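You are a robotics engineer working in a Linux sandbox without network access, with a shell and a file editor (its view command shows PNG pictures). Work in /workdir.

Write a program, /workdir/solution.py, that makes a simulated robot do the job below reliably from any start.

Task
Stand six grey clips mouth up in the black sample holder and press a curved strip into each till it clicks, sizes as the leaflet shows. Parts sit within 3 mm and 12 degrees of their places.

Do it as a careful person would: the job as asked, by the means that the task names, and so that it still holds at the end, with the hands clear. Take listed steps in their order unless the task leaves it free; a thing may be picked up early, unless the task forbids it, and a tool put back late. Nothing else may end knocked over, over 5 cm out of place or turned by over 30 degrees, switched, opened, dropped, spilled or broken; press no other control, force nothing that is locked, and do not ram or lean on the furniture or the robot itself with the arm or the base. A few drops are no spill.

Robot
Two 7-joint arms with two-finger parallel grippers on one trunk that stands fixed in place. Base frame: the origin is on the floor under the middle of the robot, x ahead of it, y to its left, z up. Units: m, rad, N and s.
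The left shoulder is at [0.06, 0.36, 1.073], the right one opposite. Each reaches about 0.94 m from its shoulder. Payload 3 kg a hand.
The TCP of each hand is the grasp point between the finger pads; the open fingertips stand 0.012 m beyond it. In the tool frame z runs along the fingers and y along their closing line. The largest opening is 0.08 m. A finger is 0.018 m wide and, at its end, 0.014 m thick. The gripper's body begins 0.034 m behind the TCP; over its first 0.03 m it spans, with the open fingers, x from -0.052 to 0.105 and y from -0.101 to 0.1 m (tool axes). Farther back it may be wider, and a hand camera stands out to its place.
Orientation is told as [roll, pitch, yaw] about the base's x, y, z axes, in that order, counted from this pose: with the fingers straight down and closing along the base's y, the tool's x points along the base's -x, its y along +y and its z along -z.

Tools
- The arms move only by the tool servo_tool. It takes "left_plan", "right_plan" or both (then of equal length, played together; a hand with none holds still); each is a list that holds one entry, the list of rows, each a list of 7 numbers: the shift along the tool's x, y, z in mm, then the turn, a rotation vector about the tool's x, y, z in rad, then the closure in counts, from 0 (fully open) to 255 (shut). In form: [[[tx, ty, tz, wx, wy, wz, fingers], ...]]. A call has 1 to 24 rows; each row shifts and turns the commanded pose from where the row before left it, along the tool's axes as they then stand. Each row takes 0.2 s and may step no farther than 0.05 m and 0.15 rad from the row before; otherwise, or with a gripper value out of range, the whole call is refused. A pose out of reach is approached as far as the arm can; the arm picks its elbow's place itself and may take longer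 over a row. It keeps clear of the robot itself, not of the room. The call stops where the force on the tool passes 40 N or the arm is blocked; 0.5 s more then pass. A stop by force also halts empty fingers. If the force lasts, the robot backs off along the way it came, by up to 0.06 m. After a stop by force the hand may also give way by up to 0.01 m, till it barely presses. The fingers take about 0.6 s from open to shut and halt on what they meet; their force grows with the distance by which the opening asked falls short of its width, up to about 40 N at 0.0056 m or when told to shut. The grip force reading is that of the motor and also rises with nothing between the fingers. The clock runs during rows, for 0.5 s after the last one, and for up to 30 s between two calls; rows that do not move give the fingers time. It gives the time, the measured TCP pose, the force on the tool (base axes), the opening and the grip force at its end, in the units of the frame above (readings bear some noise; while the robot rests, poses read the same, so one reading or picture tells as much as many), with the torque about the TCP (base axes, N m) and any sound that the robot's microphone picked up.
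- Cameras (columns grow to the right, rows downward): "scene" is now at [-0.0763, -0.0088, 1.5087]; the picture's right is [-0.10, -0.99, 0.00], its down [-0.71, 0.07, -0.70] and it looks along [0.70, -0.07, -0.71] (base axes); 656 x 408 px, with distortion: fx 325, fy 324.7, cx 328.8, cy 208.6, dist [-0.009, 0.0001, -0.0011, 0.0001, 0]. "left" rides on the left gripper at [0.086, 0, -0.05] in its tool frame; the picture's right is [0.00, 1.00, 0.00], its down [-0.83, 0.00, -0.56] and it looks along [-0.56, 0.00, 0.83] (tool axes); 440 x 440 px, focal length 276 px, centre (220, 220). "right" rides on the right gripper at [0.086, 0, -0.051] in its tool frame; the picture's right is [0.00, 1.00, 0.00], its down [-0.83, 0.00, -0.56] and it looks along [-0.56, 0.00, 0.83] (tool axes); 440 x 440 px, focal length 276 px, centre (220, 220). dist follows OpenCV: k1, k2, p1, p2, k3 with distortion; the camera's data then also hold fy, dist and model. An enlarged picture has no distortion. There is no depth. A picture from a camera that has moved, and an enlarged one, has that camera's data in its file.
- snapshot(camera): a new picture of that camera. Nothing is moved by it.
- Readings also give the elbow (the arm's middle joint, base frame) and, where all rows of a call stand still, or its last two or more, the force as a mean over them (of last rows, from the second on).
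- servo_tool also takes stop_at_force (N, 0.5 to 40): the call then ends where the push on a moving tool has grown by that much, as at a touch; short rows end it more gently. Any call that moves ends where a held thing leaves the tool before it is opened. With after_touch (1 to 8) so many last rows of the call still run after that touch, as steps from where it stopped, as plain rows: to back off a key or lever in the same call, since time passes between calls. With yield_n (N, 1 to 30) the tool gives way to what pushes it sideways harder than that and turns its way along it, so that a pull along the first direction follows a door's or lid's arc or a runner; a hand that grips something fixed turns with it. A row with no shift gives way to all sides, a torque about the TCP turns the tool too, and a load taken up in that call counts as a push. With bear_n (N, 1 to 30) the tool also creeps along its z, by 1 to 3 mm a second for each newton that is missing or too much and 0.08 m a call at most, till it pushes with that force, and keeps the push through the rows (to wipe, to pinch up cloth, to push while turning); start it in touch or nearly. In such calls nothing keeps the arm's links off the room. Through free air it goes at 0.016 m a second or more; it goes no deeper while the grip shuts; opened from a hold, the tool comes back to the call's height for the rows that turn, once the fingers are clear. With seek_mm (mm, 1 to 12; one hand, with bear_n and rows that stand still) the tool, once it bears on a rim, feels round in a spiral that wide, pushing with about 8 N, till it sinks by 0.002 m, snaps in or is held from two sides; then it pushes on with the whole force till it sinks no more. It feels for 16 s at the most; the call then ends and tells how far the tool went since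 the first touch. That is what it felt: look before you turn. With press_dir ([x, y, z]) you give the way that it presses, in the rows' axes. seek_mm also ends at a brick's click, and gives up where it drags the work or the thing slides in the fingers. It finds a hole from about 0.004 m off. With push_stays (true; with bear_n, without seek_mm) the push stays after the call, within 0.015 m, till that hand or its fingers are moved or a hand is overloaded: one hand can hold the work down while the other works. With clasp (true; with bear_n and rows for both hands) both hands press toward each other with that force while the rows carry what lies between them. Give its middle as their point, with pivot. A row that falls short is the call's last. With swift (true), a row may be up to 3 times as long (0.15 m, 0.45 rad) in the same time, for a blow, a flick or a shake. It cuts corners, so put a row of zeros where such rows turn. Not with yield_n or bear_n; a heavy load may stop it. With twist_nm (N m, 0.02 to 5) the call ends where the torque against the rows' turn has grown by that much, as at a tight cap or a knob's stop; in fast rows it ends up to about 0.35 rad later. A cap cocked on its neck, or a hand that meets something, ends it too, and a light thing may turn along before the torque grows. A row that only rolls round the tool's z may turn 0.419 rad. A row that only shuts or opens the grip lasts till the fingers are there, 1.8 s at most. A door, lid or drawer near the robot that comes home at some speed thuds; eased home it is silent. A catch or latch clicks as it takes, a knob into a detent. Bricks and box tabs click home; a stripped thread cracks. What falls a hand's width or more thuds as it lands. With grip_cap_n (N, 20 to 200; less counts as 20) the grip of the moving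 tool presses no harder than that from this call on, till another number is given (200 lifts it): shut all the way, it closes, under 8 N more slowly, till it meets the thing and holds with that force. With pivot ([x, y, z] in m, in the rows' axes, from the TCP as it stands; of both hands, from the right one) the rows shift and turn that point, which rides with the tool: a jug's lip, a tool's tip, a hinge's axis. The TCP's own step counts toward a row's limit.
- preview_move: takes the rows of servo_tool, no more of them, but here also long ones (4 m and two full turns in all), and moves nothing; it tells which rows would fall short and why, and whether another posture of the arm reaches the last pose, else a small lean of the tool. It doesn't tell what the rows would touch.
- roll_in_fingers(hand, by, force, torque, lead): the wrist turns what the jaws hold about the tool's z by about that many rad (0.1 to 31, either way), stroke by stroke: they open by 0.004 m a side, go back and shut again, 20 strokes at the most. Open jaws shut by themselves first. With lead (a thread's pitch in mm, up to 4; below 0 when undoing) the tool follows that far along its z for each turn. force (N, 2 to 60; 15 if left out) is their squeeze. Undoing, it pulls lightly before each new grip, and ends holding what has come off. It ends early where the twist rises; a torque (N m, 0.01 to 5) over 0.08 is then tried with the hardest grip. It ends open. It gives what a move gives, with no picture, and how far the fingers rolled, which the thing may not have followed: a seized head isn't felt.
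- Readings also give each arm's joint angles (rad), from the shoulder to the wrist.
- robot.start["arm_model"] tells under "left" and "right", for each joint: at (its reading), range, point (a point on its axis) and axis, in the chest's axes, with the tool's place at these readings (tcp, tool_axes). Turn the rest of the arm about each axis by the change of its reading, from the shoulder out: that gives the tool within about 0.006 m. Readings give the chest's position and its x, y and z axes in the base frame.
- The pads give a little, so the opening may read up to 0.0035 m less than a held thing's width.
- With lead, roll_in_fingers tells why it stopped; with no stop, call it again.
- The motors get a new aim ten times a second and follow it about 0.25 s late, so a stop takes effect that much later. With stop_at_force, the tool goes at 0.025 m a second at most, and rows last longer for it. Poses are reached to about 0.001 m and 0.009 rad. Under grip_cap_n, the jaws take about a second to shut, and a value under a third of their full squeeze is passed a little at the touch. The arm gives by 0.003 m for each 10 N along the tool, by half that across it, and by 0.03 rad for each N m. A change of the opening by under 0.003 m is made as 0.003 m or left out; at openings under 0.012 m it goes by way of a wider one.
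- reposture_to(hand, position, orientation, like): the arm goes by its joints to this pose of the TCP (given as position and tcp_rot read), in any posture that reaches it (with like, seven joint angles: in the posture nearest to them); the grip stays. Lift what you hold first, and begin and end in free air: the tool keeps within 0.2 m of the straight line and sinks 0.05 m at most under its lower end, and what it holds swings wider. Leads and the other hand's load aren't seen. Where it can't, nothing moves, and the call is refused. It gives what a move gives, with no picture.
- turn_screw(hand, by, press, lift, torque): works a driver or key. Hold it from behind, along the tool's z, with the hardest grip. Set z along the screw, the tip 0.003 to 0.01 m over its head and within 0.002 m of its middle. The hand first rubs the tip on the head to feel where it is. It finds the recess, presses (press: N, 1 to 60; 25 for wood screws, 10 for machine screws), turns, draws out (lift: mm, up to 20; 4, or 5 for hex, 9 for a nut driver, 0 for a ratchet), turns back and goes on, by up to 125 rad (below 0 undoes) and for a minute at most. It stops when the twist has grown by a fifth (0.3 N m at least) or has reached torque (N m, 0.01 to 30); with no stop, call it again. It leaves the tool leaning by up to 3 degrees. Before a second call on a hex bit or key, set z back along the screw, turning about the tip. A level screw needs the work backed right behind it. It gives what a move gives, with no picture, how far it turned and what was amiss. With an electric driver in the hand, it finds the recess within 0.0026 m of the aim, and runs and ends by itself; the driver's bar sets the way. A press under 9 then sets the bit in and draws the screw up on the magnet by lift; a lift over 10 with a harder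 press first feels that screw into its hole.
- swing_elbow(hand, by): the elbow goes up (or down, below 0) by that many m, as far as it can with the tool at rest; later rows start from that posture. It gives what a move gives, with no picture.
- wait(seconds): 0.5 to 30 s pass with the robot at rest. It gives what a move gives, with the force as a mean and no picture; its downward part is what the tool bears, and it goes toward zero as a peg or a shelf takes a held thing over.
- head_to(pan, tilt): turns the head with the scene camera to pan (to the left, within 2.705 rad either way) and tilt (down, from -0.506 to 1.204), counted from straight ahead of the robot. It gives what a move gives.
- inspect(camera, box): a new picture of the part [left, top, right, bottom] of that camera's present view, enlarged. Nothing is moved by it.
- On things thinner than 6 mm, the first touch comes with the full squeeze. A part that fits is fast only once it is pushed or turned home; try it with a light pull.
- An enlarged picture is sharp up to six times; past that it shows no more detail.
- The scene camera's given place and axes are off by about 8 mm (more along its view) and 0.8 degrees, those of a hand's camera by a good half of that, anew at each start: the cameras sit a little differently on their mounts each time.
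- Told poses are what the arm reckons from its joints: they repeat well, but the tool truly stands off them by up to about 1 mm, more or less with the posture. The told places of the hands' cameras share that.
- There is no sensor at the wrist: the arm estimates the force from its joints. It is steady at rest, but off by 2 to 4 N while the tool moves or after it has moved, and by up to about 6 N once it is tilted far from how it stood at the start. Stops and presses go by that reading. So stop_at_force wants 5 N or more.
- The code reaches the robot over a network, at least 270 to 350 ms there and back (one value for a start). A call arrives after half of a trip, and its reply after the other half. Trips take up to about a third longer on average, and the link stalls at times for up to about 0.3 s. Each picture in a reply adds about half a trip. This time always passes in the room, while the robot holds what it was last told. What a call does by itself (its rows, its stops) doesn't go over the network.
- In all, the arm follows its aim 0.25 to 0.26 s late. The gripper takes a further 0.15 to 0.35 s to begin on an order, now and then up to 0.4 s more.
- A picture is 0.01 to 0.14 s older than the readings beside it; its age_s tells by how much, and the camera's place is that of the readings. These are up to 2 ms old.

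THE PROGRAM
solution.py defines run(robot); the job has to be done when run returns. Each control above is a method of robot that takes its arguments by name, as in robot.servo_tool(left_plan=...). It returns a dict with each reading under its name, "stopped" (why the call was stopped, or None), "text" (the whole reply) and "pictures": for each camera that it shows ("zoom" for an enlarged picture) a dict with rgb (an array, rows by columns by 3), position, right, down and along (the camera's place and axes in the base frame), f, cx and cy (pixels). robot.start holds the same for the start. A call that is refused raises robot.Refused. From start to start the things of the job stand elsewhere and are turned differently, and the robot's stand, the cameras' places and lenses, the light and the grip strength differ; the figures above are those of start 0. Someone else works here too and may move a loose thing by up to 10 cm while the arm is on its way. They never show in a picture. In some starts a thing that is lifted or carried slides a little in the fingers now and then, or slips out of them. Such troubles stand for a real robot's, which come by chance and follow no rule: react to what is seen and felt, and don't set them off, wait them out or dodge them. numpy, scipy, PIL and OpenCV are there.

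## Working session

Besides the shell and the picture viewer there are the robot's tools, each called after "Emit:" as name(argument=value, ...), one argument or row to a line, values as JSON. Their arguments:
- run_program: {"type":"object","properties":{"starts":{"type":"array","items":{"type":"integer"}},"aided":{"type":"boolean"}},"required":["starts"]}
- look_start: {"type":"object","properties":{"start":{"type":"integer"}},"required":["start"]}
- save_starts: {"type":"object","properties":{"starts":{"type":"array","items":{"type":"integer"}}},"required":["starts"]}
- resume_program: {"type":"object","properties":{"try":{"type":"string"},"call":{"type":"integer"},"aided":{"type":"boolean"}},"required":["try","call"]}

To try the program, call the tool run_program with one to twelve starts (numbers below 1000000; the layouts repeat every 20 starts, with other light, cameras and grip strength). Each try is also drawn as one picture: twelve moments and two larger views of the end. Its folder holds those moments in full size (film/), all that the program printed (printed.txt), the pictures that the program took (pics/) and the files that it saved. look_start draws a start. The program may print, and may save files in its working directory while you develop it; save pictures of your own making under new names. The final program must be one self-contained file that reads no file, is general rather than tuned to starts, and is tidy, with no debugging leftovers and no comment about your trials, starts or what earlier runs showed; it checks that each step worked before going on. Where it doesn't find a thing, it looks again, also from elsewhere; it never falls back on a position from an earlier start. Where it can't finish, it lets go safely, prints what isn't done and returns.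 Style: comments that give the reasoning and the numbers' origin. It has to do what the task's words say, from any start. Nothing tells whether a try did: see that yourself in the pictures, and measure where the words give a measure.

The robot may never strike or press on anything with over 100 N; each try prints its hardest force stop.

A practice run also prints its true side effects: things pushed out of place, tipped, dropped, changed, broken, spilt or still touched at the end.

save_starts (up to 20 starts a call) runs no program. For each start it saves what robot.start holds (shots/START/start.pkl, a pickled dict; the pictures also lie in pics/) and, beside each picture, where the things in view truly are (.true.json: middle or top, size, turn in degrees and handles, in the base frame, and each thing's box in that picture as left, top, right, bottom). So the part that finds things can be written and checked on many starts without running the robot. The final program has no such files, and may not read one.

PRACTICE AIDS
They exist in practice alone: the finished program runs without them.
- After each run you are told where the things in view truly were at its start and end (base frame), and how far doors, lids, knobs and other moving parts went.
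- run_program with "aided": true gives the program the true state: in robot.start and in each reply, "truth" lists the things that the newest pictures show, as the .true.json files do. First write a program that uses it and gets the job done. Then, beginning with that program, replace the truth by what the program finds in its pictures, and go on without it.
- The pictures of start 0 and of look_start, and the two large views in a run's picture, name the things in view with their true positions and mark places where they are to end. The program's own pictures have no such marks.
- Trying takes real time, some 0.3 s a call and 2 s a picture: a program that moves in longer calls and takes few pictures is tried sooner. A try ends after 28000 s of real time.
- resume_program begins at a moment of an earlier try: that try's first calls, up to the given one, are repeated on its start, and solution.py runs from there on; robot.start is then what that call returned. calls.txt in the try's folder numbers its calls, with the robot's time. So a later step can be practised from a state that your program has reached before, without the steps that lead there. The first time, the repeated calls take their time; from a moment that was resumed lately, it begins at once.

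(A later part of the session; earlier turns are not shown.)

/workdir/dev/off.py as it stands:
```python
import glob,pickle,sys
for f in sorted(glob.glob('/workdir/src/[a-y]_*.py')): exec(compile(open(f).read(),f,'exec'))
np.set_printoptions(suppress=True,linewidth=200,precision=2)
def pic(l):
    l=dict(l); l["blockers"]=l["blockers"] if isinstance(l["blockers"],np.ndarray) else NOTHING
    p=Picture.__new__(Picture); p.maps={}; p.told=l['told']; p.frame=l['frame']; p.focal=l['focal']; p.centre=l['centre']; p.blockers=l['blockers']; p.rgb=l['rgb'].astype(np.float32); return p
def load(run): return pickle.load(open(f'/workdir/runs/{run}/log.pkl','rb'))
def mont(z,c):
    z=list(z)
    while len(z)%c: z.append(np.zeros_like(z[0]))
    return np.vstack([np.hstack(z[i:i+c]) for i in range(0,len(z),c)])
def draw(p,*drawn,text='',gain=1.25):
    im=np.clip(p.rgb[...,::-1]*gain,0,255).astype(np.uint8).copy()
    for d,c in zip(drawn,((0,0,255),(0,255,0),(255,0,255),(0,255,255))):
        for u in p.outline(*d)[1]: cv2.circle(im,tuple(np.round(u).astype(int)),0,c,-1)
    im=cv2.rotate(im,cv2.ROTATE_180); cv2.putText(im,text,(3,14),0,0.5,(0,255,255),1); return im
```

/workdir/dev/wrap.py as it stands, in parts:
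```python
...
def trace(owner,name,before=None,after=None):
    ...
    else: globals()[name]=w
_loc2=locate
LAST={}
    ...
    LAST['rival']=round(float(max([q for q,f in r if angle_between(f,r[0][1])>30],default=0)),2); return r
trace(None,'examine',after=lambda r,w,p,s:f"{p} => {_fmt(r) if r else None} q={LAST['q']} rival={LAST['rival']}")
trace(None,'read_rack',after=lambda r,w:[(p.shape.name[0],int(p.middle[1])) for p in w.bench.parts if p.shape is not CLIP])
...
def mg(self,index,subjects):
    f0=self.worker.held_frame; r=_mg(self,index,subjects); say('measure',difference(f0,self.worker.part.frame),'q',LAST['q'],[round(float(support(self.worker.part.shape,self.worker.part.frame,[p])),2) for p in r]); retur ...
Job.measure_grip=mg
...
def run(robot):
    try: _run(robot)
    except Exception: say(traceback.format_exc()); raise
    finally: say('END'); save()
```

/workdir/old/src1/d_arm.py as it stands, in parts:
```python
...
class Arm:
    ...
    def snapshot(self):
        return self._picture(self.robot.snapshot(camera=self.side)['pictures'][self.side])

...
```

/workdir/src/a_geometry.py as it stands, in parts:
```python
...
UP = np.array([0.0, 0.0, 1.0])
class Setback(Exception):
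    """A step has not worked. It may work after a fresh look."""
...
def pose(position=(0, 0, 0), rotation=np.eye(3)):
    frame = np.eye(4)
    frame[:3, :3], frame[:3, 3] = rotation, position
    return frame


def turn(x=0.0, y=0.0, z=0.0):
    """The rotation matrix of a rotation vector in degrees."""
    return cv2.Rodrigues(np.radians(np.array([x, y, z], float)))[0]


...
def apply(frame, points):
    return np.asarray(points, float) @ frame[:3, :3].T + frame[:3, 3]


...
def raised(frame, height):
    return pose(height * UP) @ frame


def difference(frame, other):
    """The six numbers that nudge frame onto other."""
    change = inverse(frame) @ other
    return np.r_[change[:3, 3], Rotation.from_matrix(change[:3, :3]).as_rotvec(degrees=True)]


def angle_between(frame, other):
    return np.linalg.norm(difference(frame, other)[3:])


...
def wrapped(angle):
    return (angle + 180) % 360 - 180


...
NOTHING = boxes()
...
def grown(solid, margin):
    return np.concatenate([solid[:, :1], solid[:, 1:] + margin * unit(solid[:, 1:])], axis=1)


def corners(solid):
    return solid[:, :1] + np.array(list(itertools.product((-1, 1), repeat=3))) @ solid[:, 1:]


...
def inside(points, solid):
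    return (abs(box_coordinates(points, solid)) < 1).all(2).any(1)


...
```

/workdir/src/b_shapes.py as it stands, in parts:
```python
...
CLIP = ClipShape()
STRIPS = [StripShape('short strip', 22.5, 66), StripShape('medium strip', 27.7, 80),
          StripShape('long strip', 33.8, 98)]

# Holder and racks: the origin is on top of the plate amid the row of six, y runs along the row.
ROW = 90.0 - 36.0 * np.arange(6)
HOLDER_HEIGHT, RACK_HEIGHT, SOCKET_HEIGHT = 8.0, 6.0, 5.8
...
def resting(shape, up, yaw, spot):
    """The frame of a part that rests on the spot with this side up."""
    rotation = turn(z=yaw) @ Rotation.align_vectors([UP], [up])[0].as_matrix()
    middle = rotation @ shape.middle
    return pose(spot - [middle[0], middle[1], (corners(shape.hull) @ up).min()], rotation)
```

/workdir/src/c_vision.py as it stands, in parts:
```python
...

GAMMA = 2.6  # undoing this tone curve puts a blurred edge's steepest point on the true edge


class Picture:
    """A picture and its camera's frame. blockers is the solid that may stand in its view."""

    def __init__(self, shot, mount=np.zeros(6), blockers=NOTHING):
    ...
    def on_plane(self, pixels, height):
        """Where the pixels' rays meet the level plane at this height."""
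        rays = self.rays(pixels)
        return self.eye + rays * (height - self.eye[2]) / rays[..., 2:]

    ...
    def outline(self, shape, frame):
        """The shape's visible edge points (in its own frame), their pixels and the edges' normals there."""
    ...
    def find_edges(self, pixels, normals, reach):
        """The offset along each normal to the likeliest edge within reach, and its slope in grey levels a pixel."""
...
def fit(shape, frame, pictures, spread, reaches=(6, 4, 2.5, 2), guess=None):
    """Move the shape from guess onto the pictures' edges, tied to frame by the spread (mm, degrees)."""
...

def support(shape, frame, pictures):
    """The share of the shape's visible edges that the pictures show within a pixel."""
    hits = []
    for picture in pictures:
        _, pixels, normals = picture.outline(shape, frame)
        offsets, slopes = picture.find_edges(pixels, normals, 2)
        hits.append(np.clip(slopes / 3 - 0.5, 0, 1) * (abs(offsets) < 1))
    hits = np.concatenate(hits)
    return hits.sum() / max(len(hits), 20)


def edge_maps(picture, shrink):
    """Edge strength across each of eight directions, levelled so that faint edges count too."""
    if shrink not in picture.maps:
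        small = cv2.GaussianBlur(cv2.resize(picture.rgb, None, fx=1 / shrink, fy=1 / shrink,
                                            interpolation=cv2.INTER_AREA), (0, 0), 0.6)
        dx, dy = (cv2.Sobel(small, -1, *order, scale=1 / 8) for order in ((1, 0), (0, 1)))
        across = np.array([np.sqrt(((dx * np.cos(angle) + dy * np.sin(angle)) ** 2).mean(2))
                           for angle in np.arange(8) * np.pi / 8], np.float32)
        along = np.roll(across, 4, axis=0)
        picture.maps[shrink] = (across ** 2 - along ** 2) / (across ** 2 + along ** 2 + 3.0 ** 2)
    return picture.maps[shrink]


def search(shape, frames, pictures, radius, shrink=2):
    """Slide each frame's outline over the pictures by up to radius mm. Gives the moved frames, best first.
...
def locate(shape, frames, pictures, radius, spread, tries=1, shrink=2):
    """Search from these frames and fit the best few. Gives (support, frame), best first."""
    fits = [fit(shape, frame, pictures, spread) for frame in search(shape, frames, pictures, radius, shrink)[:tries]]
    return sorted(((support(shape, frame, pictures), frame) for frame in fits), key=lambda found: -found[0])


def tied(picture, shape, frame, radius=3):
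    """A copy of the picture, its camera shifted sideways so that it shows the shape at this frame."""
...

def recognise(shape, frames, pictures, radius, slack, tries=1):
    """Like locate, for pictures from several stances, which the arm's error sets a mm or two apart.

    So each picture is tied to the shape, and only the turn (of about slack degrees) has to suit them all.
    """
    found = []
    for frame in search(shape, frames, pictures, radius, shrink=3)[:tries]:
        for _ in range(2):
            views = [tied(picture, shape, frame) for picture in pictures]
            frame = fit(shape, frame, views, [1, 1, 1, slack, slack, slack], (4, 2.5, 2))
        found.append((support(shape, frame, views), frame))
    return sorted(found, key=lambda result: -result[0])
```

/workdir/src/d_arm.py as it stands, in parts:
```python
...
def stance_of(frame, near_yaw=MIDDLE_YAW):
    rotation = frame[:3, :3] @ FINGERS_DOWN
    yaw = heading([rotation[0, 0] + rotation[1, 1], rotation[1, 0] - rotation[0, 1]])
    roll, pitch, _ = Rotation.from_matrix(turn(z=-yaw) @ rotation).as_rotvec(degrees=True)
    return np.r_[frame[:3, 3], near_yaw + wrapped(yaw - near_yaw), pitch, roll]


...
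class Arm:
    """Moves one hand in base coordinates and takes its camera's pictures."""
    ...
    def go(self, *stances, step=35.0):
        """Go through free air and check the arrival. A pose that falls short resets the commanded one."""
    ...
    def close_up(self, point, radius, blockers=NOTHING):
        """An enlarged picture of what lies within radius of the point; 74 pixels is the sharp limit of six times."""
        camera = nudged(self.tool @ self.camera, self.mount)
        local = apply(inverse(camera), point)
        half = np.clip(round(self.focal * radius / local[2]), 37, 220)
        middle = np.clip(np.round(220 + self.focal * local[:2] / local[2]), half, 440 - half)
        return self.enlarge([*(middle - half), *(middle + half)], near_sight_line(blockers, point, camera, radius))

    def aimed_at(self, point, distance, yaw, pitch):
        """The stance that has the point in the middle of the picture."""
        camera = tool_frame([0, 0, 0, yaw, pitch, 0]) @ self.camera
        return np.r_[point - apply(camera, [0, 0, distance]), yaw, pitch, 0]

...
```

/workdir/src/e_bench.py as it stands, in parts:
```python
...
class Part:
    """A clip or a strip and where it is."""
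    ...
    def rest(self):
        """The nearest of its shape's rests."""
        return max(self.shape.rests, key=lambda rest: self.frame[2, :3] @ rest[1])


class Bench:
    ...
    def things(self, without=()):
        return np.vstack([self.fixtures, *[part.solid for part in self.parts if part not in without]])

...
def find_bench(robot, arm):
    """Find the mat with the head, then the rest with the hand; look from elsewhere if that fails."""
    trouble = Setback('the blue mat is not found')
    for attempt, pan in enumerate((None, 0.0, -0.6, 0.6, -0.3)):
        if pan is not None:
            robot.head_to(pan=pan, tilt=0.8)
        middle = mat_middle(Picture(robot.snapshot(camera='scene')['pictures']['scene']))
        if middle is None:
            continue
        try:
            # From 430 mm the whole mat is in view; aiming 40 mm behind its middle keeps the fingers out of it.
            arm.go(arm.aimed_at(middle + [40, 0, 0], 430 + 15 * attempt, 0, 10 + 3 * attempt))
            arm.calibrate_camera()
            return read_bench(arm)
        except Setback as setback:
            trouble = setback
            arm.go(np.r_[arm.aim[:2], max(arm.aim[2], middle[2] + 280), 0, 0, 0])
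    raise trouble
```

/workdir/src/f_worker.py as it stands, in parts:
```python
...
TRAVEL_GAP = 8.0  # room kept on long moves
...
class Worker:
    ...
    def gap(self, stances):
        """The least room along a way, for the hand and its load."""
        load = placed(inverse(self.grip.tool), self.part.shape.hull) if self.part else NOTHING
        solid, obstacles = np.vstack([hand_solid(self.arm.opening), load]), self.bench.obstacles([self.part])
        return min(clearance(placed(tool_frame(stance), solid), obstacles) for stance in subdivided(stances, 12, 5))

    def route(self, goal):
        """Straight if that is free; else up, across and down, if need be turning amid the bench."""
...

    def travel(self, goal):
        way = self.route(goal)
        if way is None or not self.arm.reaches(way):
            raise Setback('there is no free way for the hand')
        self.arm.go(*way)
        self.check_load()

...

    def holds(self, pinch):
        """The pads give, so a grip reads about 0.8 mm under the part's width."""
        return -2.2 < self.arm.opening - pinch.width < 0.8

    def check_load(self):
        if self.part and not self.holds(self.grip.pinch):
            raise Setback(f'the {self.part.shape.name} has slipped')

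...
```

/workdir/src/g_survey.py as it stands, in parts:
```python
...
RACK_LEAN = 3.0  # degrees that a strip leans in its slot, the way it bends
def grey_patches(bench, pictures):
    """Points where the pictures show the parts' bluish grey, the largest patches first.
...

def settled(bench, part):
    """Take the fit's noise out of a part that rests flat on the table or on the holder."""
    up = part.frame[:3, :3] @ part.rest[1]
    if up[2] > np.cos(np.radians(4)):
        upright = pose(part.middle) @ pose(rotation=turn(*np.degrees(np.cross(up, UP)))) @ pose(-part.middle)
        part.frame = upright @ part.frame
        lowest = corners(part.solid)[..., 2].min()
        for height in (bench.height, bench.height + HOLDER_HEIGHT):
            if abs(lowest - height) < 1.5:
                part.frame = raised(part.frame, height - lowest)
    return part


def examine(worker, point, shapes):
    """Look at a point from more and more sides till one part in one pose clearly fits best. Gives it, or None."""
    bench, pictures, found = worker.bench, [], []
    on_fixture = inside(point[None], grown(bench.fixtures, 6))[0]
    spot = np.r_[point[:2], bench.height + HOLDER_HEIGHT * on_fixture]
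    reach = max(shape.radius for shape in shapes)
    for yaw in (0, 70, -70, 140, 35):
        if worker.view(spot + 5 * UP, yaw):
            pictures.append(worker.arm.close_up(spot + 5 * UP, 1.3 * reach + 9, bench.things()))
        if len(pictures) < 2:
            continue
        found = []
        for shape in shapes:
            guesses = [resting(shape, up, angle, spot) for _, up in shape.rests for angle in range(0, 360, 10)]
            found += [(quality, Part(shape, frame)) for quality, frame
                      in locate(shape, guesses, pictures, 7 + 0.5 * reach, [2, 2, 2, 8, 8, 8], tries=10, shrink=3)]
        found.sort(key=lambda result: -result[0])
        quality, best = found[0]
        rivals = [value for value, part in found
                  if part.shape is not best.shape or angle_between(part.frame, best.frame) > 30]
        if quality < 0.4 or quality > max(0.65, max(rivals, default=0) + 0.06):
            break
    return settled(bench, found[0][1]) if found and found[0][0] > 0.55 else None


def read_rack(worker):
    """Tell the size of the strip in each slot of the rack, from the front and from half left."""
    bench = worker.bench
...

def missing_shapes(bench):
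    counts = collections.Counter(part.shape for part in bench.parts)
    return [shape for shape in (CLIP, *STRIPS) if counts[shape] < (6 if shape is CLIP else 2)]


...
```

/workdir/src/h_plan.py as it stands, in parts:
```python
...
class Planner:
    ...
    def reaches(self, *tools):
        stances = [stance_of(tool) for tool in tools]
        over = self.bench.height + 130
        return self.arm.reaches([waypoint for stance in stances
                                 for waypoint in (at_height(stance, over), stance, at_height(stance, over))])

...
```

View /workdir/pics/m.png

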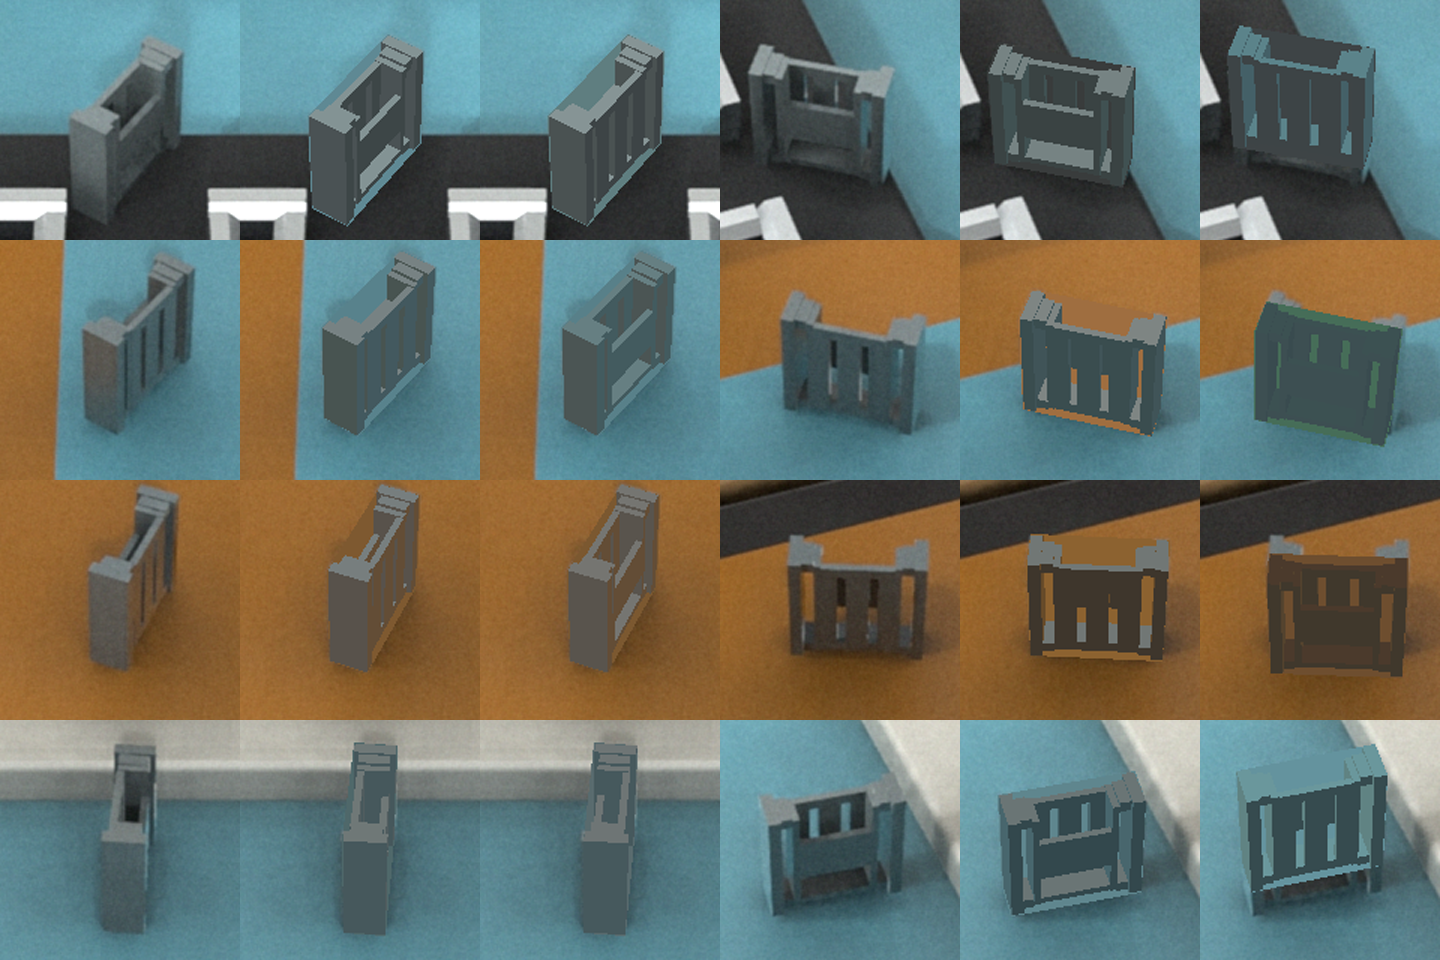

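```bash
cd /workdir && cat > dev/v10.py <<'E'
exec(open('dev/off.py').read())
import time
L=[l for l in load('017_start0') if 'rgb' in l]
clips=[(615,-61,740,-35),(778,-183,740,175),(770,-330,740,154),(723,-235,748,146),(599,-30,740,-23),(577,-65,740,138)]
def hits(shape,frame,p):
    _,pixels,normals=p.outline(shape,frame); o,s=p.find_edges(pixels,normals,2)
    return pixels,normals,np.clip(s/3-0.5,0,1)*(abs(o)<1),s
def excl(a,b):
    d=a[0][:,None]-b[0]; near=(abs((d*a[1][:,None]).sum(2))<1.3)&(np.linalg.norm(d,axis=2)<3)&(abs(a[1]@b[1].T)>0.9)
    return a[2][~near.any(1)]
for i in range(26,51):
    p=pic(L[i]); c=p.on_plane([220,220],746)
    x,y,z,yaw=min(clips,key=lambda k:np.hypot(k[0]-c[0],k[1]-c[1]))
    f0=pose([x,y,z],turn(z=yaw)); H=[]
    for r in (turn(),turn(y=180),turn(z=180),turn(x=180)):
        g=f0@pose(CLIP.middle,r)@pose(-CLIP.middle)
        q,f=recognise(CLIP,[g],[p],4,8)[0]; H.append((q,hits(CLIP,f,tied(p,CLIP,f))))
    s='%d view %4d q %.2f |'%(i,wrapped(stance_of(L[i]['tool'])[3]-yaw),H[0][0])
    for q,h in H[1:]:
        a,b=excl(H[0][1],h),excl(h,H[0][1]); s+=' q %.2f  %.2f(%3d) vs %.2f(%3d) |'%(q,a.mean(),len(a),b.mean(),len(b))
    print(s)
E
python3 dev/v10.py
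```

```text
26 view -146 q 0.76 | q 0.67  0.66( 96) vs 0.26( 31) | q 0.57  0.75(157) vs 0.19(142) | q 0.64  0.73(145) vs 0.22(105) |
27 view  -75 q 0.81 | q 0.68  0.87(136) vs 0.21( 96) | q 0.45  0.78(291) vs 0.13(275) | q 0.63  0.80(172) vs 0.14(140) |
28 view  143 q 0.90 | q 0.87  1.00( 33) vs 0.63( 32) | q 0.66  0.93(132) vs 0.22(156) | q 0.72  0.91(115) vs 0.24(107) |
29 view   -5 q 0.86 | q 0.83  0.84( 63) vs nan(  0) | q 0.79  1.00( 23) vs 0.29( 18) | q 0.85  0.84( 63) vs nan(  0) |
30 view -138 q 0.89 | q 0.74  0.90( 89) vs 0.24( 36) | q 0.67  0.87(173) vs 0.22(173) | q 0.69  0.85(158) vs 0.19(141) |
31 view  -67 q 0.88 | q 0.76  0.88(112) vs 0.16( 67) | q 0.44  0.85(317) vs 0.13(288) | q 0.68  0.88(178) vs 0.16(138) |
32 view  151 q 0.87 | q 0.83  0.91( 47) vs 0.18( 15) | q 0.66  0.99(130) vs 0.31(138) | q 0.69  0.95(146) vs 0.29( 83) |
33 view    1 q 0.86 | q 0.84  0.86( 43) vs 0.00(  1) | q 0.80  0.76( 17) vs 0.13( 23) | q 0.84  0.86( 44) vs 0.00(  1) |
34 view -103 q 0.83 | q 0.74  0.85(110) vs 0.16( 64) | q 0.63  0.82(187) vs 0.15(162) | q 0.64  0.80(169) vs 0.15(141) |
35 view   34 q 0.89 | q 0.85  0.97( 32) vs 0.05( 15) | q 0.67  0.97(136) vs 0.29(161) | q 0.72  0.90(137) vs 0.22(114) |
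36 view  105 q 0.75 | q 0.71  0.99( 24) vs 0.14( 18) | q 0.35  0.76(322) vs 0.16(346) | q 0.56  0.81(159) vs 0.13(144) |
37 view  -35 q 0.89 | q 0.76  0.84(105) vs 0.25( 60) | q 0.72  0.86(154) vs 0.25(132) | q 0.73  0.86(146) vs 0.21(105) |
38 view  174 q 0.90 | q 0.91  0.81( 42) vs nan(  0) | q 0.88  0.67( 15) vs 0.35( 23) | q 0.93  0.80( 44) vs nan(  0) |
39 view   22 q 0.85 | q 0.80  0.95( 42) vs 0.16( 14) | q 0.65  0.96(126) vs 0.28(134) | q 0.68  0.93(141) vs 0.26( 95) |
40 view   93 q 0.85 | q 0.82  0.90( 23) vs 0.09( 19) | q 0.58  0.79(190) vs 0.12(229) | q 0.66  0.84(139) vs 0.13(128) |
41 view  -47 q 0.84 | q 0.81  0.82(133) vs 0.24( 17) | q 0.67  0.81(189) vs 0.32(163) | q 0.73  0.78(186) vs 0.35(121) |
42 view  162 q 0.86 | q 0.81  0.97( 47) vs 0.10( 13) | q 0.71  0.90( 55) vs 0.10( 34) | q 0.76  0.94( 97) vs 0.11( 19) |
43 view   57 q 0.87 | q 0.83  0.97( 24) vs 0.20( 17) | q 0.63  0.85(167) vs 0.20(179) | q 0.68  0.83(167) vs 0.14(132) |
44 view -175 q 0.80 | q 0.79  0.63( 63) vs nan(  0) | q 0.74  0.79( 29) vs 0.13( 20) | q 0.80  0.63( 63) vs nan(  0) |
45 view -104 q 0.87 | q 0.74  0.87(108) vs 0.18( 63) | q 0.44  0.85(309) vs 0.14(283) | q 0.45  0.84(304) vs 0.13(280) |
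46 view -154 q 0.80 | q 0.71  0.73( 88) vs 0.24( 35) | q 0.63  0.84(144) vs 0.25(135) | q 0.65  0.83(135) vs 0.26( 97) |
47 view  -84 q 0.86 | q 0.79  0.78(129) vs 0.20( 64) | q 0.48  0.84(250) vs 0.11(208) | q 0.49  0.85(243) vs 0.11(199) |
48 view  135 q 0.92 | q 0.88  1.00( 32) vs 0.07( 15) | q 0.66  0.99(173) vs 0.26(175) | q 0.70  0.96(173) vs 0.18(121) |
49 view  -14 q 0.85 | q 0.81  0.79( 80) vs 0.13(  8) | q 0.75  0.68( 37) vs 0.21( 51) | q 0.75  0.75( 59) vs 0.20( 33) |
50 view -119 q 0.89 | q 0.76  0.79(115) vs 0.27( 64) | q 0.69  0.83(319) vs 0.17(291) | q 0.70  0.86(183) vs 0.21(141) |/workdir/dev/v10.py:20: RuntimeWarning: Mean of empty slice.
  a,b=excl(H[0][1],h),excl(h,H[0][1]); s+=' q %.2f  %.2f(%3d) vs %.2f(%3d) |'%(q,a.mean(),len(a),b.mean(),len(b))
numpy/_core/_methods.py:144: RuntimeWarning: invalid value encountered in scalar divide
  ret = ret.dtype.type(ret / rcount)
```

```bash
cd /workdir && python3 - <<'E'
p='src/c_vision.py'; s=open(p).read()
a=s.index('def support('); b=s.index('def edge_maps')
s=s[:a]+'''def edge_hits(shape, frame, pictures):
    """For each of the shape's visible edge points, how surely (0 to 1) the pictures show it within a pixel."""
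    hits = []
    for picture in pictures:
        _, pixels, normals = picture.outline(shape, frame)
        offsets, slopes = picture.find_edges(pixels, normals, 2)
        hits.append(np.clip(slopes / 3 - 0.5, 0, 1) * (abs(offsets) < 1))
    return np.concatenate(hits)


def support(hits):
    """The share of hits: about 0.85 on a true edge and 0.25 by chance."""
    return hits.sum() / max(len(hits), 20)


def evidence(hits):
    """Hits less misses, which ranks shapes that show more or fewer edges; 0.55 lies between truth and chance."""
    return (hits - 0.55).sum()


'''+s[b:]
s=s.replace("""    return sorted(((support(shape, frame, pictures), frame) for frame in fits), key=lambda found: -found[0])
""","""    return max(((support(edge_hits(shape, frame, pictures)), frame) for frame in fits), key=lambda found: found[0])
""")
s=s.replace("Search from these frames and fit the best few. Gives (support, frame), best first.","Search from these frames and fit the best few. Gives the best one's support and frame.")
a=s.index('def recognise(')
s=s[:a]+'''def recognise(shape, frames, pictures, radius, slack, tries=1):
    """Like locate, for pictures from several stances, which the arm's error sets a mm or two apart.

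    So each picture is tied to the shape, and only the turn (by about slack degrees) has to suit them all.
    Gives a Match for each try.
    """
    matches = []
    for frame in search(shape, frames, pictures, radius, shrink=3)[:tries]:
        for _ in range(2):
            views = [tied(picture, shape, frame) for picture in pictures]
            frame = fit(shape, frame, views, [1, 1, 1, slack, slack, slack], (4, 2.5, 2))
        hits = edge_hits(shape, frame, views)
        matches.append(Match(evidence(hits), support(hits), shape, frame))
    return matches


'''
s=s.replace('''true edge


class Picture''','''true edge

Match = collections.namedtuple('Match', 'evidence support shape frame')


class Picture''')
open(p,'w').write(s)
import re,glob
for p in glob.glob('src/*.py'):
    s=open(p).read()
    s2=re.sub(r'(locate\(.*\))\[0\]',r'\1',s)
    if s2!=s: open(p,'w').write(s2)
E
grep -n "locate(" src/*.py
cat > dev/v11.py <<'E'
exec(open('dev/off.py').read())
import time
L=[l for l in load('017_start0') if 'rgb' in l]
rack=pose([805,-200,745.6])
ims=[]
for k in range(6):
    P=[pic(L[6+k]),pic(L[12+k])]
    slot=rack@pose([0,ROW[k],0],turn(y=3))
    r=[recognise(s,[slot],P,5,2)[0] for s in STRIPS]
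    print(k,[f'{m.evidence:.0f} {m.support:.2f}' for m in r],difference(slot,max(r).frame))
    m=max(r)
    ims+=[draw(tied(p,m.shape,m.frame),(m.shape,m.frame)) for p in P]
cv2.imwrite('pics/m.png',mont(ims[4:],4))
E
python3 dev/v11.py
```

```text
src/c_vision.py:184:def locate(shape, frames, pictures, radius, spread, tries=1, shrink=2):
src/d_arm.py:145:            quality, seen = locate(pad_shape(self.opening), guesses, [picture], 18, [3, 3, 3, 0.3, 0.01, 0.3], 4)
src/e_bench.py:114:    return locate(shape, guesses, [picture], 15, spread, tries=3, shrink=1)
src/e_bench.py:126:        quality, close = locate(HOLDER, [close], pictures, 12, LEVEL)
src/f_worker.py:105:        quality, frame = locate(part.shape, [part.frame], [picture], 5, spread)
src/g_survey.py:60:                      in locate(shape, guesses, pictures, 7 + 0.5 * reach, [2, 2, 2, 8, 8, 8], tries=10, shrink=3)]
src/g_survey.py:80:        found = [(*locate(shape, [slot], pictures, 5, [1, 1, 1, 1, 2, 2]), shape) for shape in STRIPS]
src/i_job.py:33:                quality, seen = locate(HOLDER, [bench.holder], [picture], 20, [3, 3, 3, 0.7, 0.7, 0.7], shrink=1)
src/i_job.py:48:        quality, seen = locate(SOCKET, [socket], [near], 3, [2, 2, 0.01, 0.01, 0.01, 0.01])
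src/i_job.py:63:        quality, part.frame = locate(part.shape, guesses, pictures, 6, spread, tries=3)
src/i_job.py:84:        quality, frame = locate(part.shape, [goal], pictures, 3, [1, 1, 1, 3, 3, 3])
src/i_job.py:114:        quality, frame = locate(CLIP, [clip.frame], [near], 3, [1, 0.3, 0.05, 3, 2, 3])
0 ['87 0.84', '104 0.81', '168 0.87'] [ 0.49  0.78 -0.81  0.25  1.06  0.21]
1 ['113 0.98', '76 0.78', '-38 0.47'] [-0.11  0.34 -1.14  0.08  0.08  0.05]
2 ['67 0.78', '132 0.90', '40 0.62'] [-0.39  0.27 -0.94 -0.07  1.02 -0.14]
3 ['69 0.80', '73 0.74', '216 0.96'] [ 0.29  0.   -0.81 -0.2  -0.44 -0.07]
4 ['116 0.99', '51 0.70', '-56 0.44'] [ 0.13 -0.4  -1.51 -0.99 -0.39 -1.19]
5 ['80 0.84', '153 0.96', '-31 0.49'] [-0.05  0.04 -1.16 -0.33  0.88 -0.25]
```

View /workdir/pics/m.png

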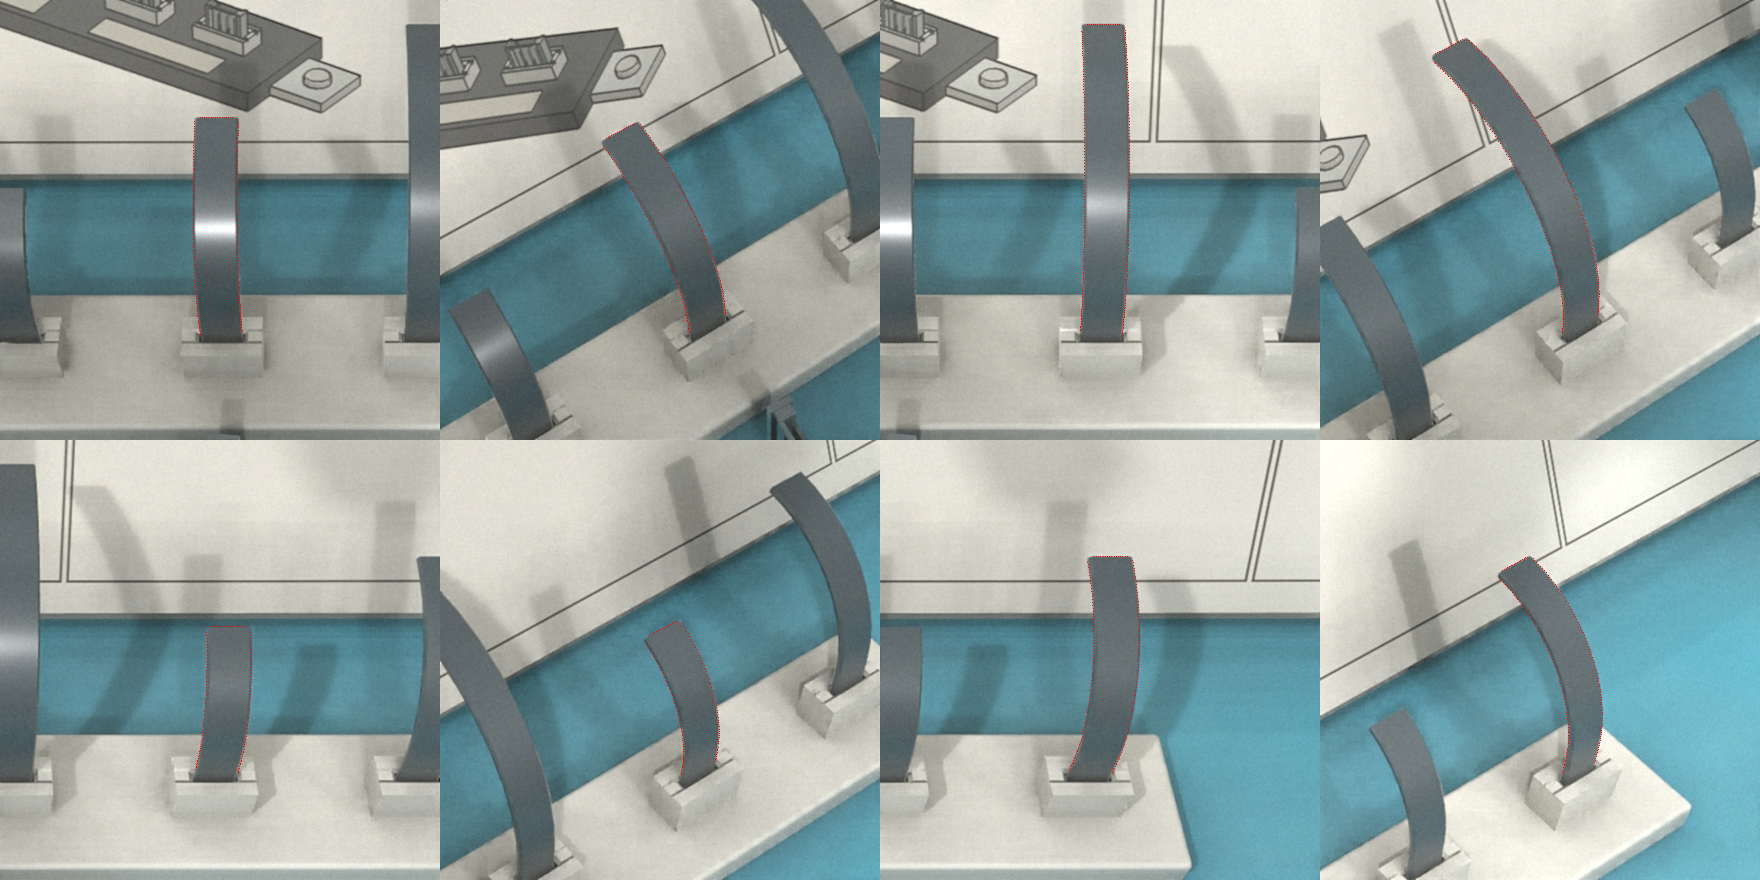

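```bash
cd /workdir && python3 - <<'E'
p='src/g_survey.py'; s=open(p).read()
a=s.index('def settled(')
s=s[:a]+'''def settled(bench, part):
    """Take the fit's noise out of a part's tilt and height: it rests on the table or on the holder."""
    up = part.frame[:3, :3] @ part.rest[1]
    if up[2] > np.cos(np.radians(4)):
        part.frame = pose(part.middle, turn(*np.degrees(np.cross(up, UP)))) @ pose(-part.middle) @ part.frame
    lowest = corners(part.solid)[..., 2].min()
    for height in (bench.height, bench.height + HOLDER_HEIGHT):
        if abs(lowest - height) < 2:
            part.frame = raised(part.frame, height - lowest)
    return part


def examine(worker, point, shapes):
    """Look at a point from more and more sides till one part in one pose clearly fits best. Gives it, or None."""
    bench, pictures, best = worker.bench, [], None
    on_fixture = inside(point[None], grown(bench.fixtures, 6))[0]
    spot = np.r_[point[:2], bench.height + HOLDER_HEIGHT * on_fixture]
    reach = max(shape.radius for shape in shapes)
    for yaw in (0, 70, -70, 140, 35):
        if not worker.view(spot + 5 * UP, yaw):
            continue
        pictures.append(worker.arm.close_up(spot + 5 * UP, 1.3 * reach + 9, bench.things()))
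        if len(pictures) < 2:
            continue
        matches = []
        for shape in shapes:
            guesses = [resting(shape, up, angle, spot) for _, up in shape.rests for angle in range(0, 360, 10)]
            matches += recognise(shape, guesses, pictures, 7 + 0.5 * reach, slack=8, tries=10)
        best = max(matches, key=lambda match: match.evidence)
        rivals = [match.evidence for match in matches
                  if match.shape is not best.shape or angle_between(match.frame, best.frame) > 30]
        if best.support < 0.5 or best.support > 0.7 and best.evidence > max([20, *rivals]) + 25:
            break
    if best and best.support > 0.65 and best.evidence > 45:
        return settled(bench, Part(best.shape, best.frame))
    return None


def read_rack(worker):
    """Tell the size of the strip in each slot of the rack, from the front and from half left."""
    bench = worker.bench
    slots = [bench.strip_rack @ pose([0, y, 0], turn(y=RACK_LEAN)) for y in ROW]
    slots = [slot for slot in slots if all(np.linalg.norm((part.frame - slot)[:3, 3]) > 8 for part in bench.parts)]
    views = []
    for yaw in (0, -35):
        worker.travel(worker.arm.aimed_at(apply(bench.strip_rack, [15, 0, 25]), 260, bench.yaw + yaw, 0))
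        views.append([worker.arm.close_up(apply(slot, [14, 0, 24]), 38, bench.fixtures) for slot in slots])
    for slot, pictures in zip(slots, zip(*views)):
        best = max((match for shape in STRIPS for match in recognise(shape, [slot], pictures, 5, slack=2)),
                   key=lambda match: match.evidence)
        if best.support > 0.7:
            bench.parts.append(Part(best.shape, raised(best.frame, slot[2, 3] - best.frame[2, 3])))


def missing(bench, shapes):
    """Those of the shapes of which not all parts are known."""
    counts = collections.Counter(part.shape for part in bench.parts)
    return [shape for shape in shapes if counts[shape] < (6 if shape is CLIP else 2)]


def survey(worker):
    """Find the parts that are not yet known, looking from up to three places."""
    bench, arm = worker.bench, worker.arm
    (front, right), (back, left) = bench.limits
    if missing(bench, STRIPS):
        read_rack(worker)
    for side, pitch in ((0, 15), (90, 5), (-90, 0)):
        if not missing(bench, SHAPES):
            return
        middle = bench.spot((front + back) / 2 + 40, (left + right) / 2 + side)
        if not worker.get_to(arm.aimed_at(middle, 410, bench.yaw, pitch)):
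            continue
        tiles = [arm.close_up(bench.spot(x, y), 95)
                 for x in (front + 70, back - 70) for y in np.linspace(right + 75, left - 75, 4)]
        points = grey_patches(bench, tiles)[:16]
        for kind in ([CLIP], STRIPS):
            tried = []
            for point in points:
                known = np.vstack([NOTHING, *[part.solid for part in bench.parts]])
                if (missing(bench, kind) and not inside(point[None], grown(known, 9))[0]
                        and all(np.linalg.norm(point - old) > 9 for old in tried)):
                    tried.append(point)
                    part = examine(worker, point, missing(bench, kind))
                    if part and all(np.linalg.norm(part.middle - other.middle) > 4 for other in bench.parts):
                        bench.parts.append(part)
'''
open(p,'w').write(s)
p='src/b_shapes.py'; s=open(p).read()
s=s.replace("""33.8, 98)]
""","""33.8, 98)]
SHAPES = [CLIP, *STRIPS]
""")
open(p,'w').write(s)
p='src/i_job.py'; s=open(p).read()
s=s.replace("missing_shapes(bench)","missing(bench, SHAPES)")
open(p,'w').write(s)
p='src/f_worker.py'; s=open(p).read()
a=s.index("    def travel("); b=s.index("    def holds(")
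s=s[:a]+'''    def get_to(self, goal):
        """Go to the goal if there is a way. Tells whether there is."""
        way = self.route(goal)
        if way is None or not self.arm.reaches(way):
            return False
        self.arm.go(*way)
        self.check_load()
        return True

    def travel(self, goal):
        if not self.get_to(goal):
            raise Setback('there is no free way for the hand')

    def view(self, point, yaw):
        """Go where the hand camera sees the point from this side. Tells whether there is such a place."""
        stances = [self.arm.aimed_at(point, distance, self.bench.yaw + yaw, pitch)
                   for distance, pitch in ((160, -8), (190, 0), (230, 12))]
        return any(self.gap([stance]) >= TRAVEL_GAP and self.get_to(stance) for stance in stances)

'''+s[b:]
open(p,'w').write(s)
p='src/e_bench.py'; s=open(p).read()
s=s.replace("trouble = Setback('the blue mat is not found')","trouble = 'the blue mat is not found'").replace("            trouble = setback\n","            trouble = str(setback)\n").replace("    raise trouble","    raise Setback(trouble)")
open(p,'w').write(s)
E
cat > dev/dbg.py <<'E'
import pickle
LOG=[]
OUT=open('out.txt','w')
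np.set_printoptions(suppress=True,linewidth=200,precision=2)
NOW={'t':0,'setbacks':0}
LAST={'q':None}
class Abort(BaseException): pass
MAX_SETBACKS,MAX_TIME=3,1500
def say(*a): print('%6.1f'%NOW['t'],*a,file=OUT,flush=True)
def note(name,**kw): LOG.append(dict(name=name,t=NOW['t'],**kw))
_enlarge=Arm.enlarge
def _enl(self,*a,**k):
    import sys
    p=_enlarge(self,*a,**k); f=sys._getframe(1)
    while f.f_code.co_name in("close_up","<listcomp>","<genexpr>","view","pictures_of","w"): f=f.f_back
    p.entry=dict(name=f.f_code.co_name,t=NOW['t'],side=self.side,rgb=p.rgb.astype(np.uint8),told=p.told,frame=p.frame,focal=p.focal,centre=p.centre,blockers=p.blockers,drawn=[],tool=self.tool,opening=self.opening,text='',fits=[])
    LOG.append(p.entry); return p
Arm.enlarge=_enl
_read=Arm._read
def _rd(self,reply):
    _read(self,reply); NOW['t']=reply['time']
    if reply.get('stopped'): say('STOP',self.side,self.tool[:3,3],self.force,reply['stopped'][:50])
    if reply.get('heard'): say('HEARD',reply['heard'])
    if NOW['t']>MAX_TIME: raise Abort('time')
Arm._read=_rd
_reaches=Arm.reaches
def _rch(self,stances):
    r=_reaches(self,stances)
    if not r: say('unreachable',np.round(stances[-1]))
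    return r
Arm.reaches=_rch
def _mark(p,shape,frame,q):
    if hasattr(p,'entry'):
        p.entry['drawn']=p.entry['drawn'][-3:]+[p.outline(shape,frame)[1]]; p.entry['text']+=' %.2f'%q; p.entry['frame']=p.frame
        p.entry['fits'].append((getattr(shape,'name','thing'),frame,p.frame,p.blockers))
_locate=locate
def locate(shape,frames,pictures,*a,**k):
    r=_locate(shape,frames,pictures,*a,**k); LAST['q']=round(float(r[0]),2)
    for p in pictures: _mark(p,shape,r[1],r[0])
    return r
_recognise=recognise
def recognise(shape,frames,pictures,*a,**k):
    r=_recognise(shape,frames,pictures,*a,**k); m=max(r,key=lambda m:m.evidence)
    LAST['q']='%.2f/%.0f rival %.0f n=%d'%(m.support,m.evidence,max([o.evidence for o in r if angle_between(o.frame,m.frame)>30],default=0),len(pictures))
    for p in pictures: _mark(tied(p,shape,m.frame),shape,m.frame,m.support)
    return r
_init=Setback.__init__
def _si(self,*a):
    _init(self,*a); say('SETBACK',*a,'q',LAST['q']); NOW['setbacks']+=1
    if NOW['setbacks']>=MAX_SETBACKS: raise Abort('setbacks')
Setback.__init__=_si
def save(): pickle.dump(LOG,open('log.pkl','wb'))
def truth(robot):
    T=robot.snapshot(camera='scene').get('truth'); return T['things'] if isinstance(T,dict) else T
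E
python3 - <<'E'
p='/workdir/dev/wrap.py'; s=open(p).read()
a=s.index('_loc2=locate'); b=s.index("trace(None,'examine'")
s=s[:a]+s[b:]
s=s.replace(" rival={LAST['rival']}","")
s=s.replace("[round(float(support(self.worker.part.shape,self.worker.part.frame,[p])),2)","[round(float(support(edge_hits(self.worker.part.shape,self.worker.part.frame,[p]))),2)")
s=s.replace("    except Exception:","    except Abort as a: say('ABORT',a)\n    except Exception:")
open(p,'w').write(s)
E
./mk.sh
```

```text
(no output)
```

Emit:
run_program(
  starts=[0],
)

```text
start 0: the program ran to its end; ended at 930 s after 547 calls; force stops 0; side effects: none; picture: runs/018_start0/film.png
truly, at the start (base frame, m): upright grey clip middle [0.615, -0.061, 0.747], turned -35.0 degrees; upright grey clip middle [0.778, -0.183, 0.747], turned 175.0 degrees; upright grey clip middle [0.77, -0.33, 0.747], turned 154.0 degrees; upright grey clip middle [0.723, -0.235, 0.755], turned 146.0 degrees; upright grey clip middle [0.599, -0.03, 0.747], turned -23.0 degrees; upright grey clip middle [0.577, -0.065, 0.747], turned 138.0 degrees; short sample strip middle [0.812, -0.254, 0.762], turned -90.0 degrees; short sample strip middle [0.812, -0.146, 0.762], turned -90.0 degrees; medium sample strip middle [0.817, -0.29, 0.765], turned -90.0 degrees; medium sample strip middle [0.817, -0.182, 0.765], turned -90.0 degrees; long sample strip middle [0.825, -0.11, 0.768], turned -90.0 degrees; long sample strip middle [0.825, -0.218, 0.768], turned -90.0 degrees; white sample box right lid wing middle [0.48, 0.152, 0.741], turned to 0.0 degrees (shut 90.0, open 0.0); white sample box lid middle [0.595, 0.155, 0.741], turned to 0.0 degrees (shut 90.0, open 0.0); white sample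 box lid flap middle [0.595, 0.059, 0.741], turned to 0.0 degrees (shut 90.0, open 0.0); white sample box right back ear middle [0.47, 0.256, 0.741], turned to 0.0 degrees (shut 90.0, open 0.0)
truly, at the end (base frame, m): upright grey clip middle [0.615, -0.061, 0.747], turned -35.0 degrees; upright grey clip middle [0.668, -0.106, 0.747], turned -89.0 degrees; upright grey clip middle [0.71, -0.109, 0.755], turned -173.0 degrees; upright grey clip middle [0.599, -0.03, 0.747], turned -23.0 degrees; upright grey clip middle [0.577, -0.065, 0.747], turned 138.0 degrees; short sample strip middle [0.812, -0.254, 0.762], turned -90.0 degrees; short sample strip middle [0.812, -0.146, 0.762], turned -90.0 degrees; medium sample strip middle [0.817, -0.182, 0.765], turned -90.0 degrees; long sample strip middle [0.825, -0.11, 0.768], turned -90.0 degrees; long sample strip middle [0.825, -0.218, 0.768], turned -90.0 degrees; white sample box lid flap middle [0.595, 0.059, 0.741], turned to 0.0 degrees (shut 90.0, open 0.0); white sample box lid middle [0.595, 0.155, 0.741], turned to 0.0 degrees (shut 90.0, open 0.0); white sample box right lid wing middle [0.48, 0.152, 0.741], turned to 0.0 degrees (shut 90.0, open 0.0); white sample box back wall middle [0.595, 0.256, 0.741], turned to -0.0 degrees (shut 90.0, open 0.0); white sample box left lid wing middle [0.71, 0.152, 0.741], turned to 0.0 degrees (shut 90.0, open 0.0); leaflet middle [0.944, -0.23, 0.873], turned -90.0 degrees
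truly, parts that move: white sample box right lid wing turns from 90 (shut) to 0 (open) degrees: 0 at the start, 0 to 0 on the way, 0 at the end; white sample box lid turns from 90 (shut) to 0 (open) degrees: 0 at the start, 0 to 0 on the way, 0 at the end; white sample box lid flap turns from 90 (shut) to 0 (open) degrees: 0 at the start, 0 to 0 on the way, 0 at the end; white sample box right back ear turns from 90 (shut) to 0 (open) degrees: 0 at the start, 0 to 0 on the way, 0 at the end; white sample box right front ear turns from 90 (shut) to 0 (open) degrees: -0 at the start, -0 to -0 on the way, -0 at the end; white sample box right side turns from 90 (shut) to 0 (open) degrees: 0 at the start, 0 to 0 on the way, 0 at the end; white sample box front wall turns from 90 (shut) to 0 (open) degrees: -0 at the start, -0 to -0 on the way, -0 at the end; white sample box left lid wing turns from 90 (shut) to 0 (open) degrees: 0 at the start, 0 to 0 on the way, 0 at the end
```

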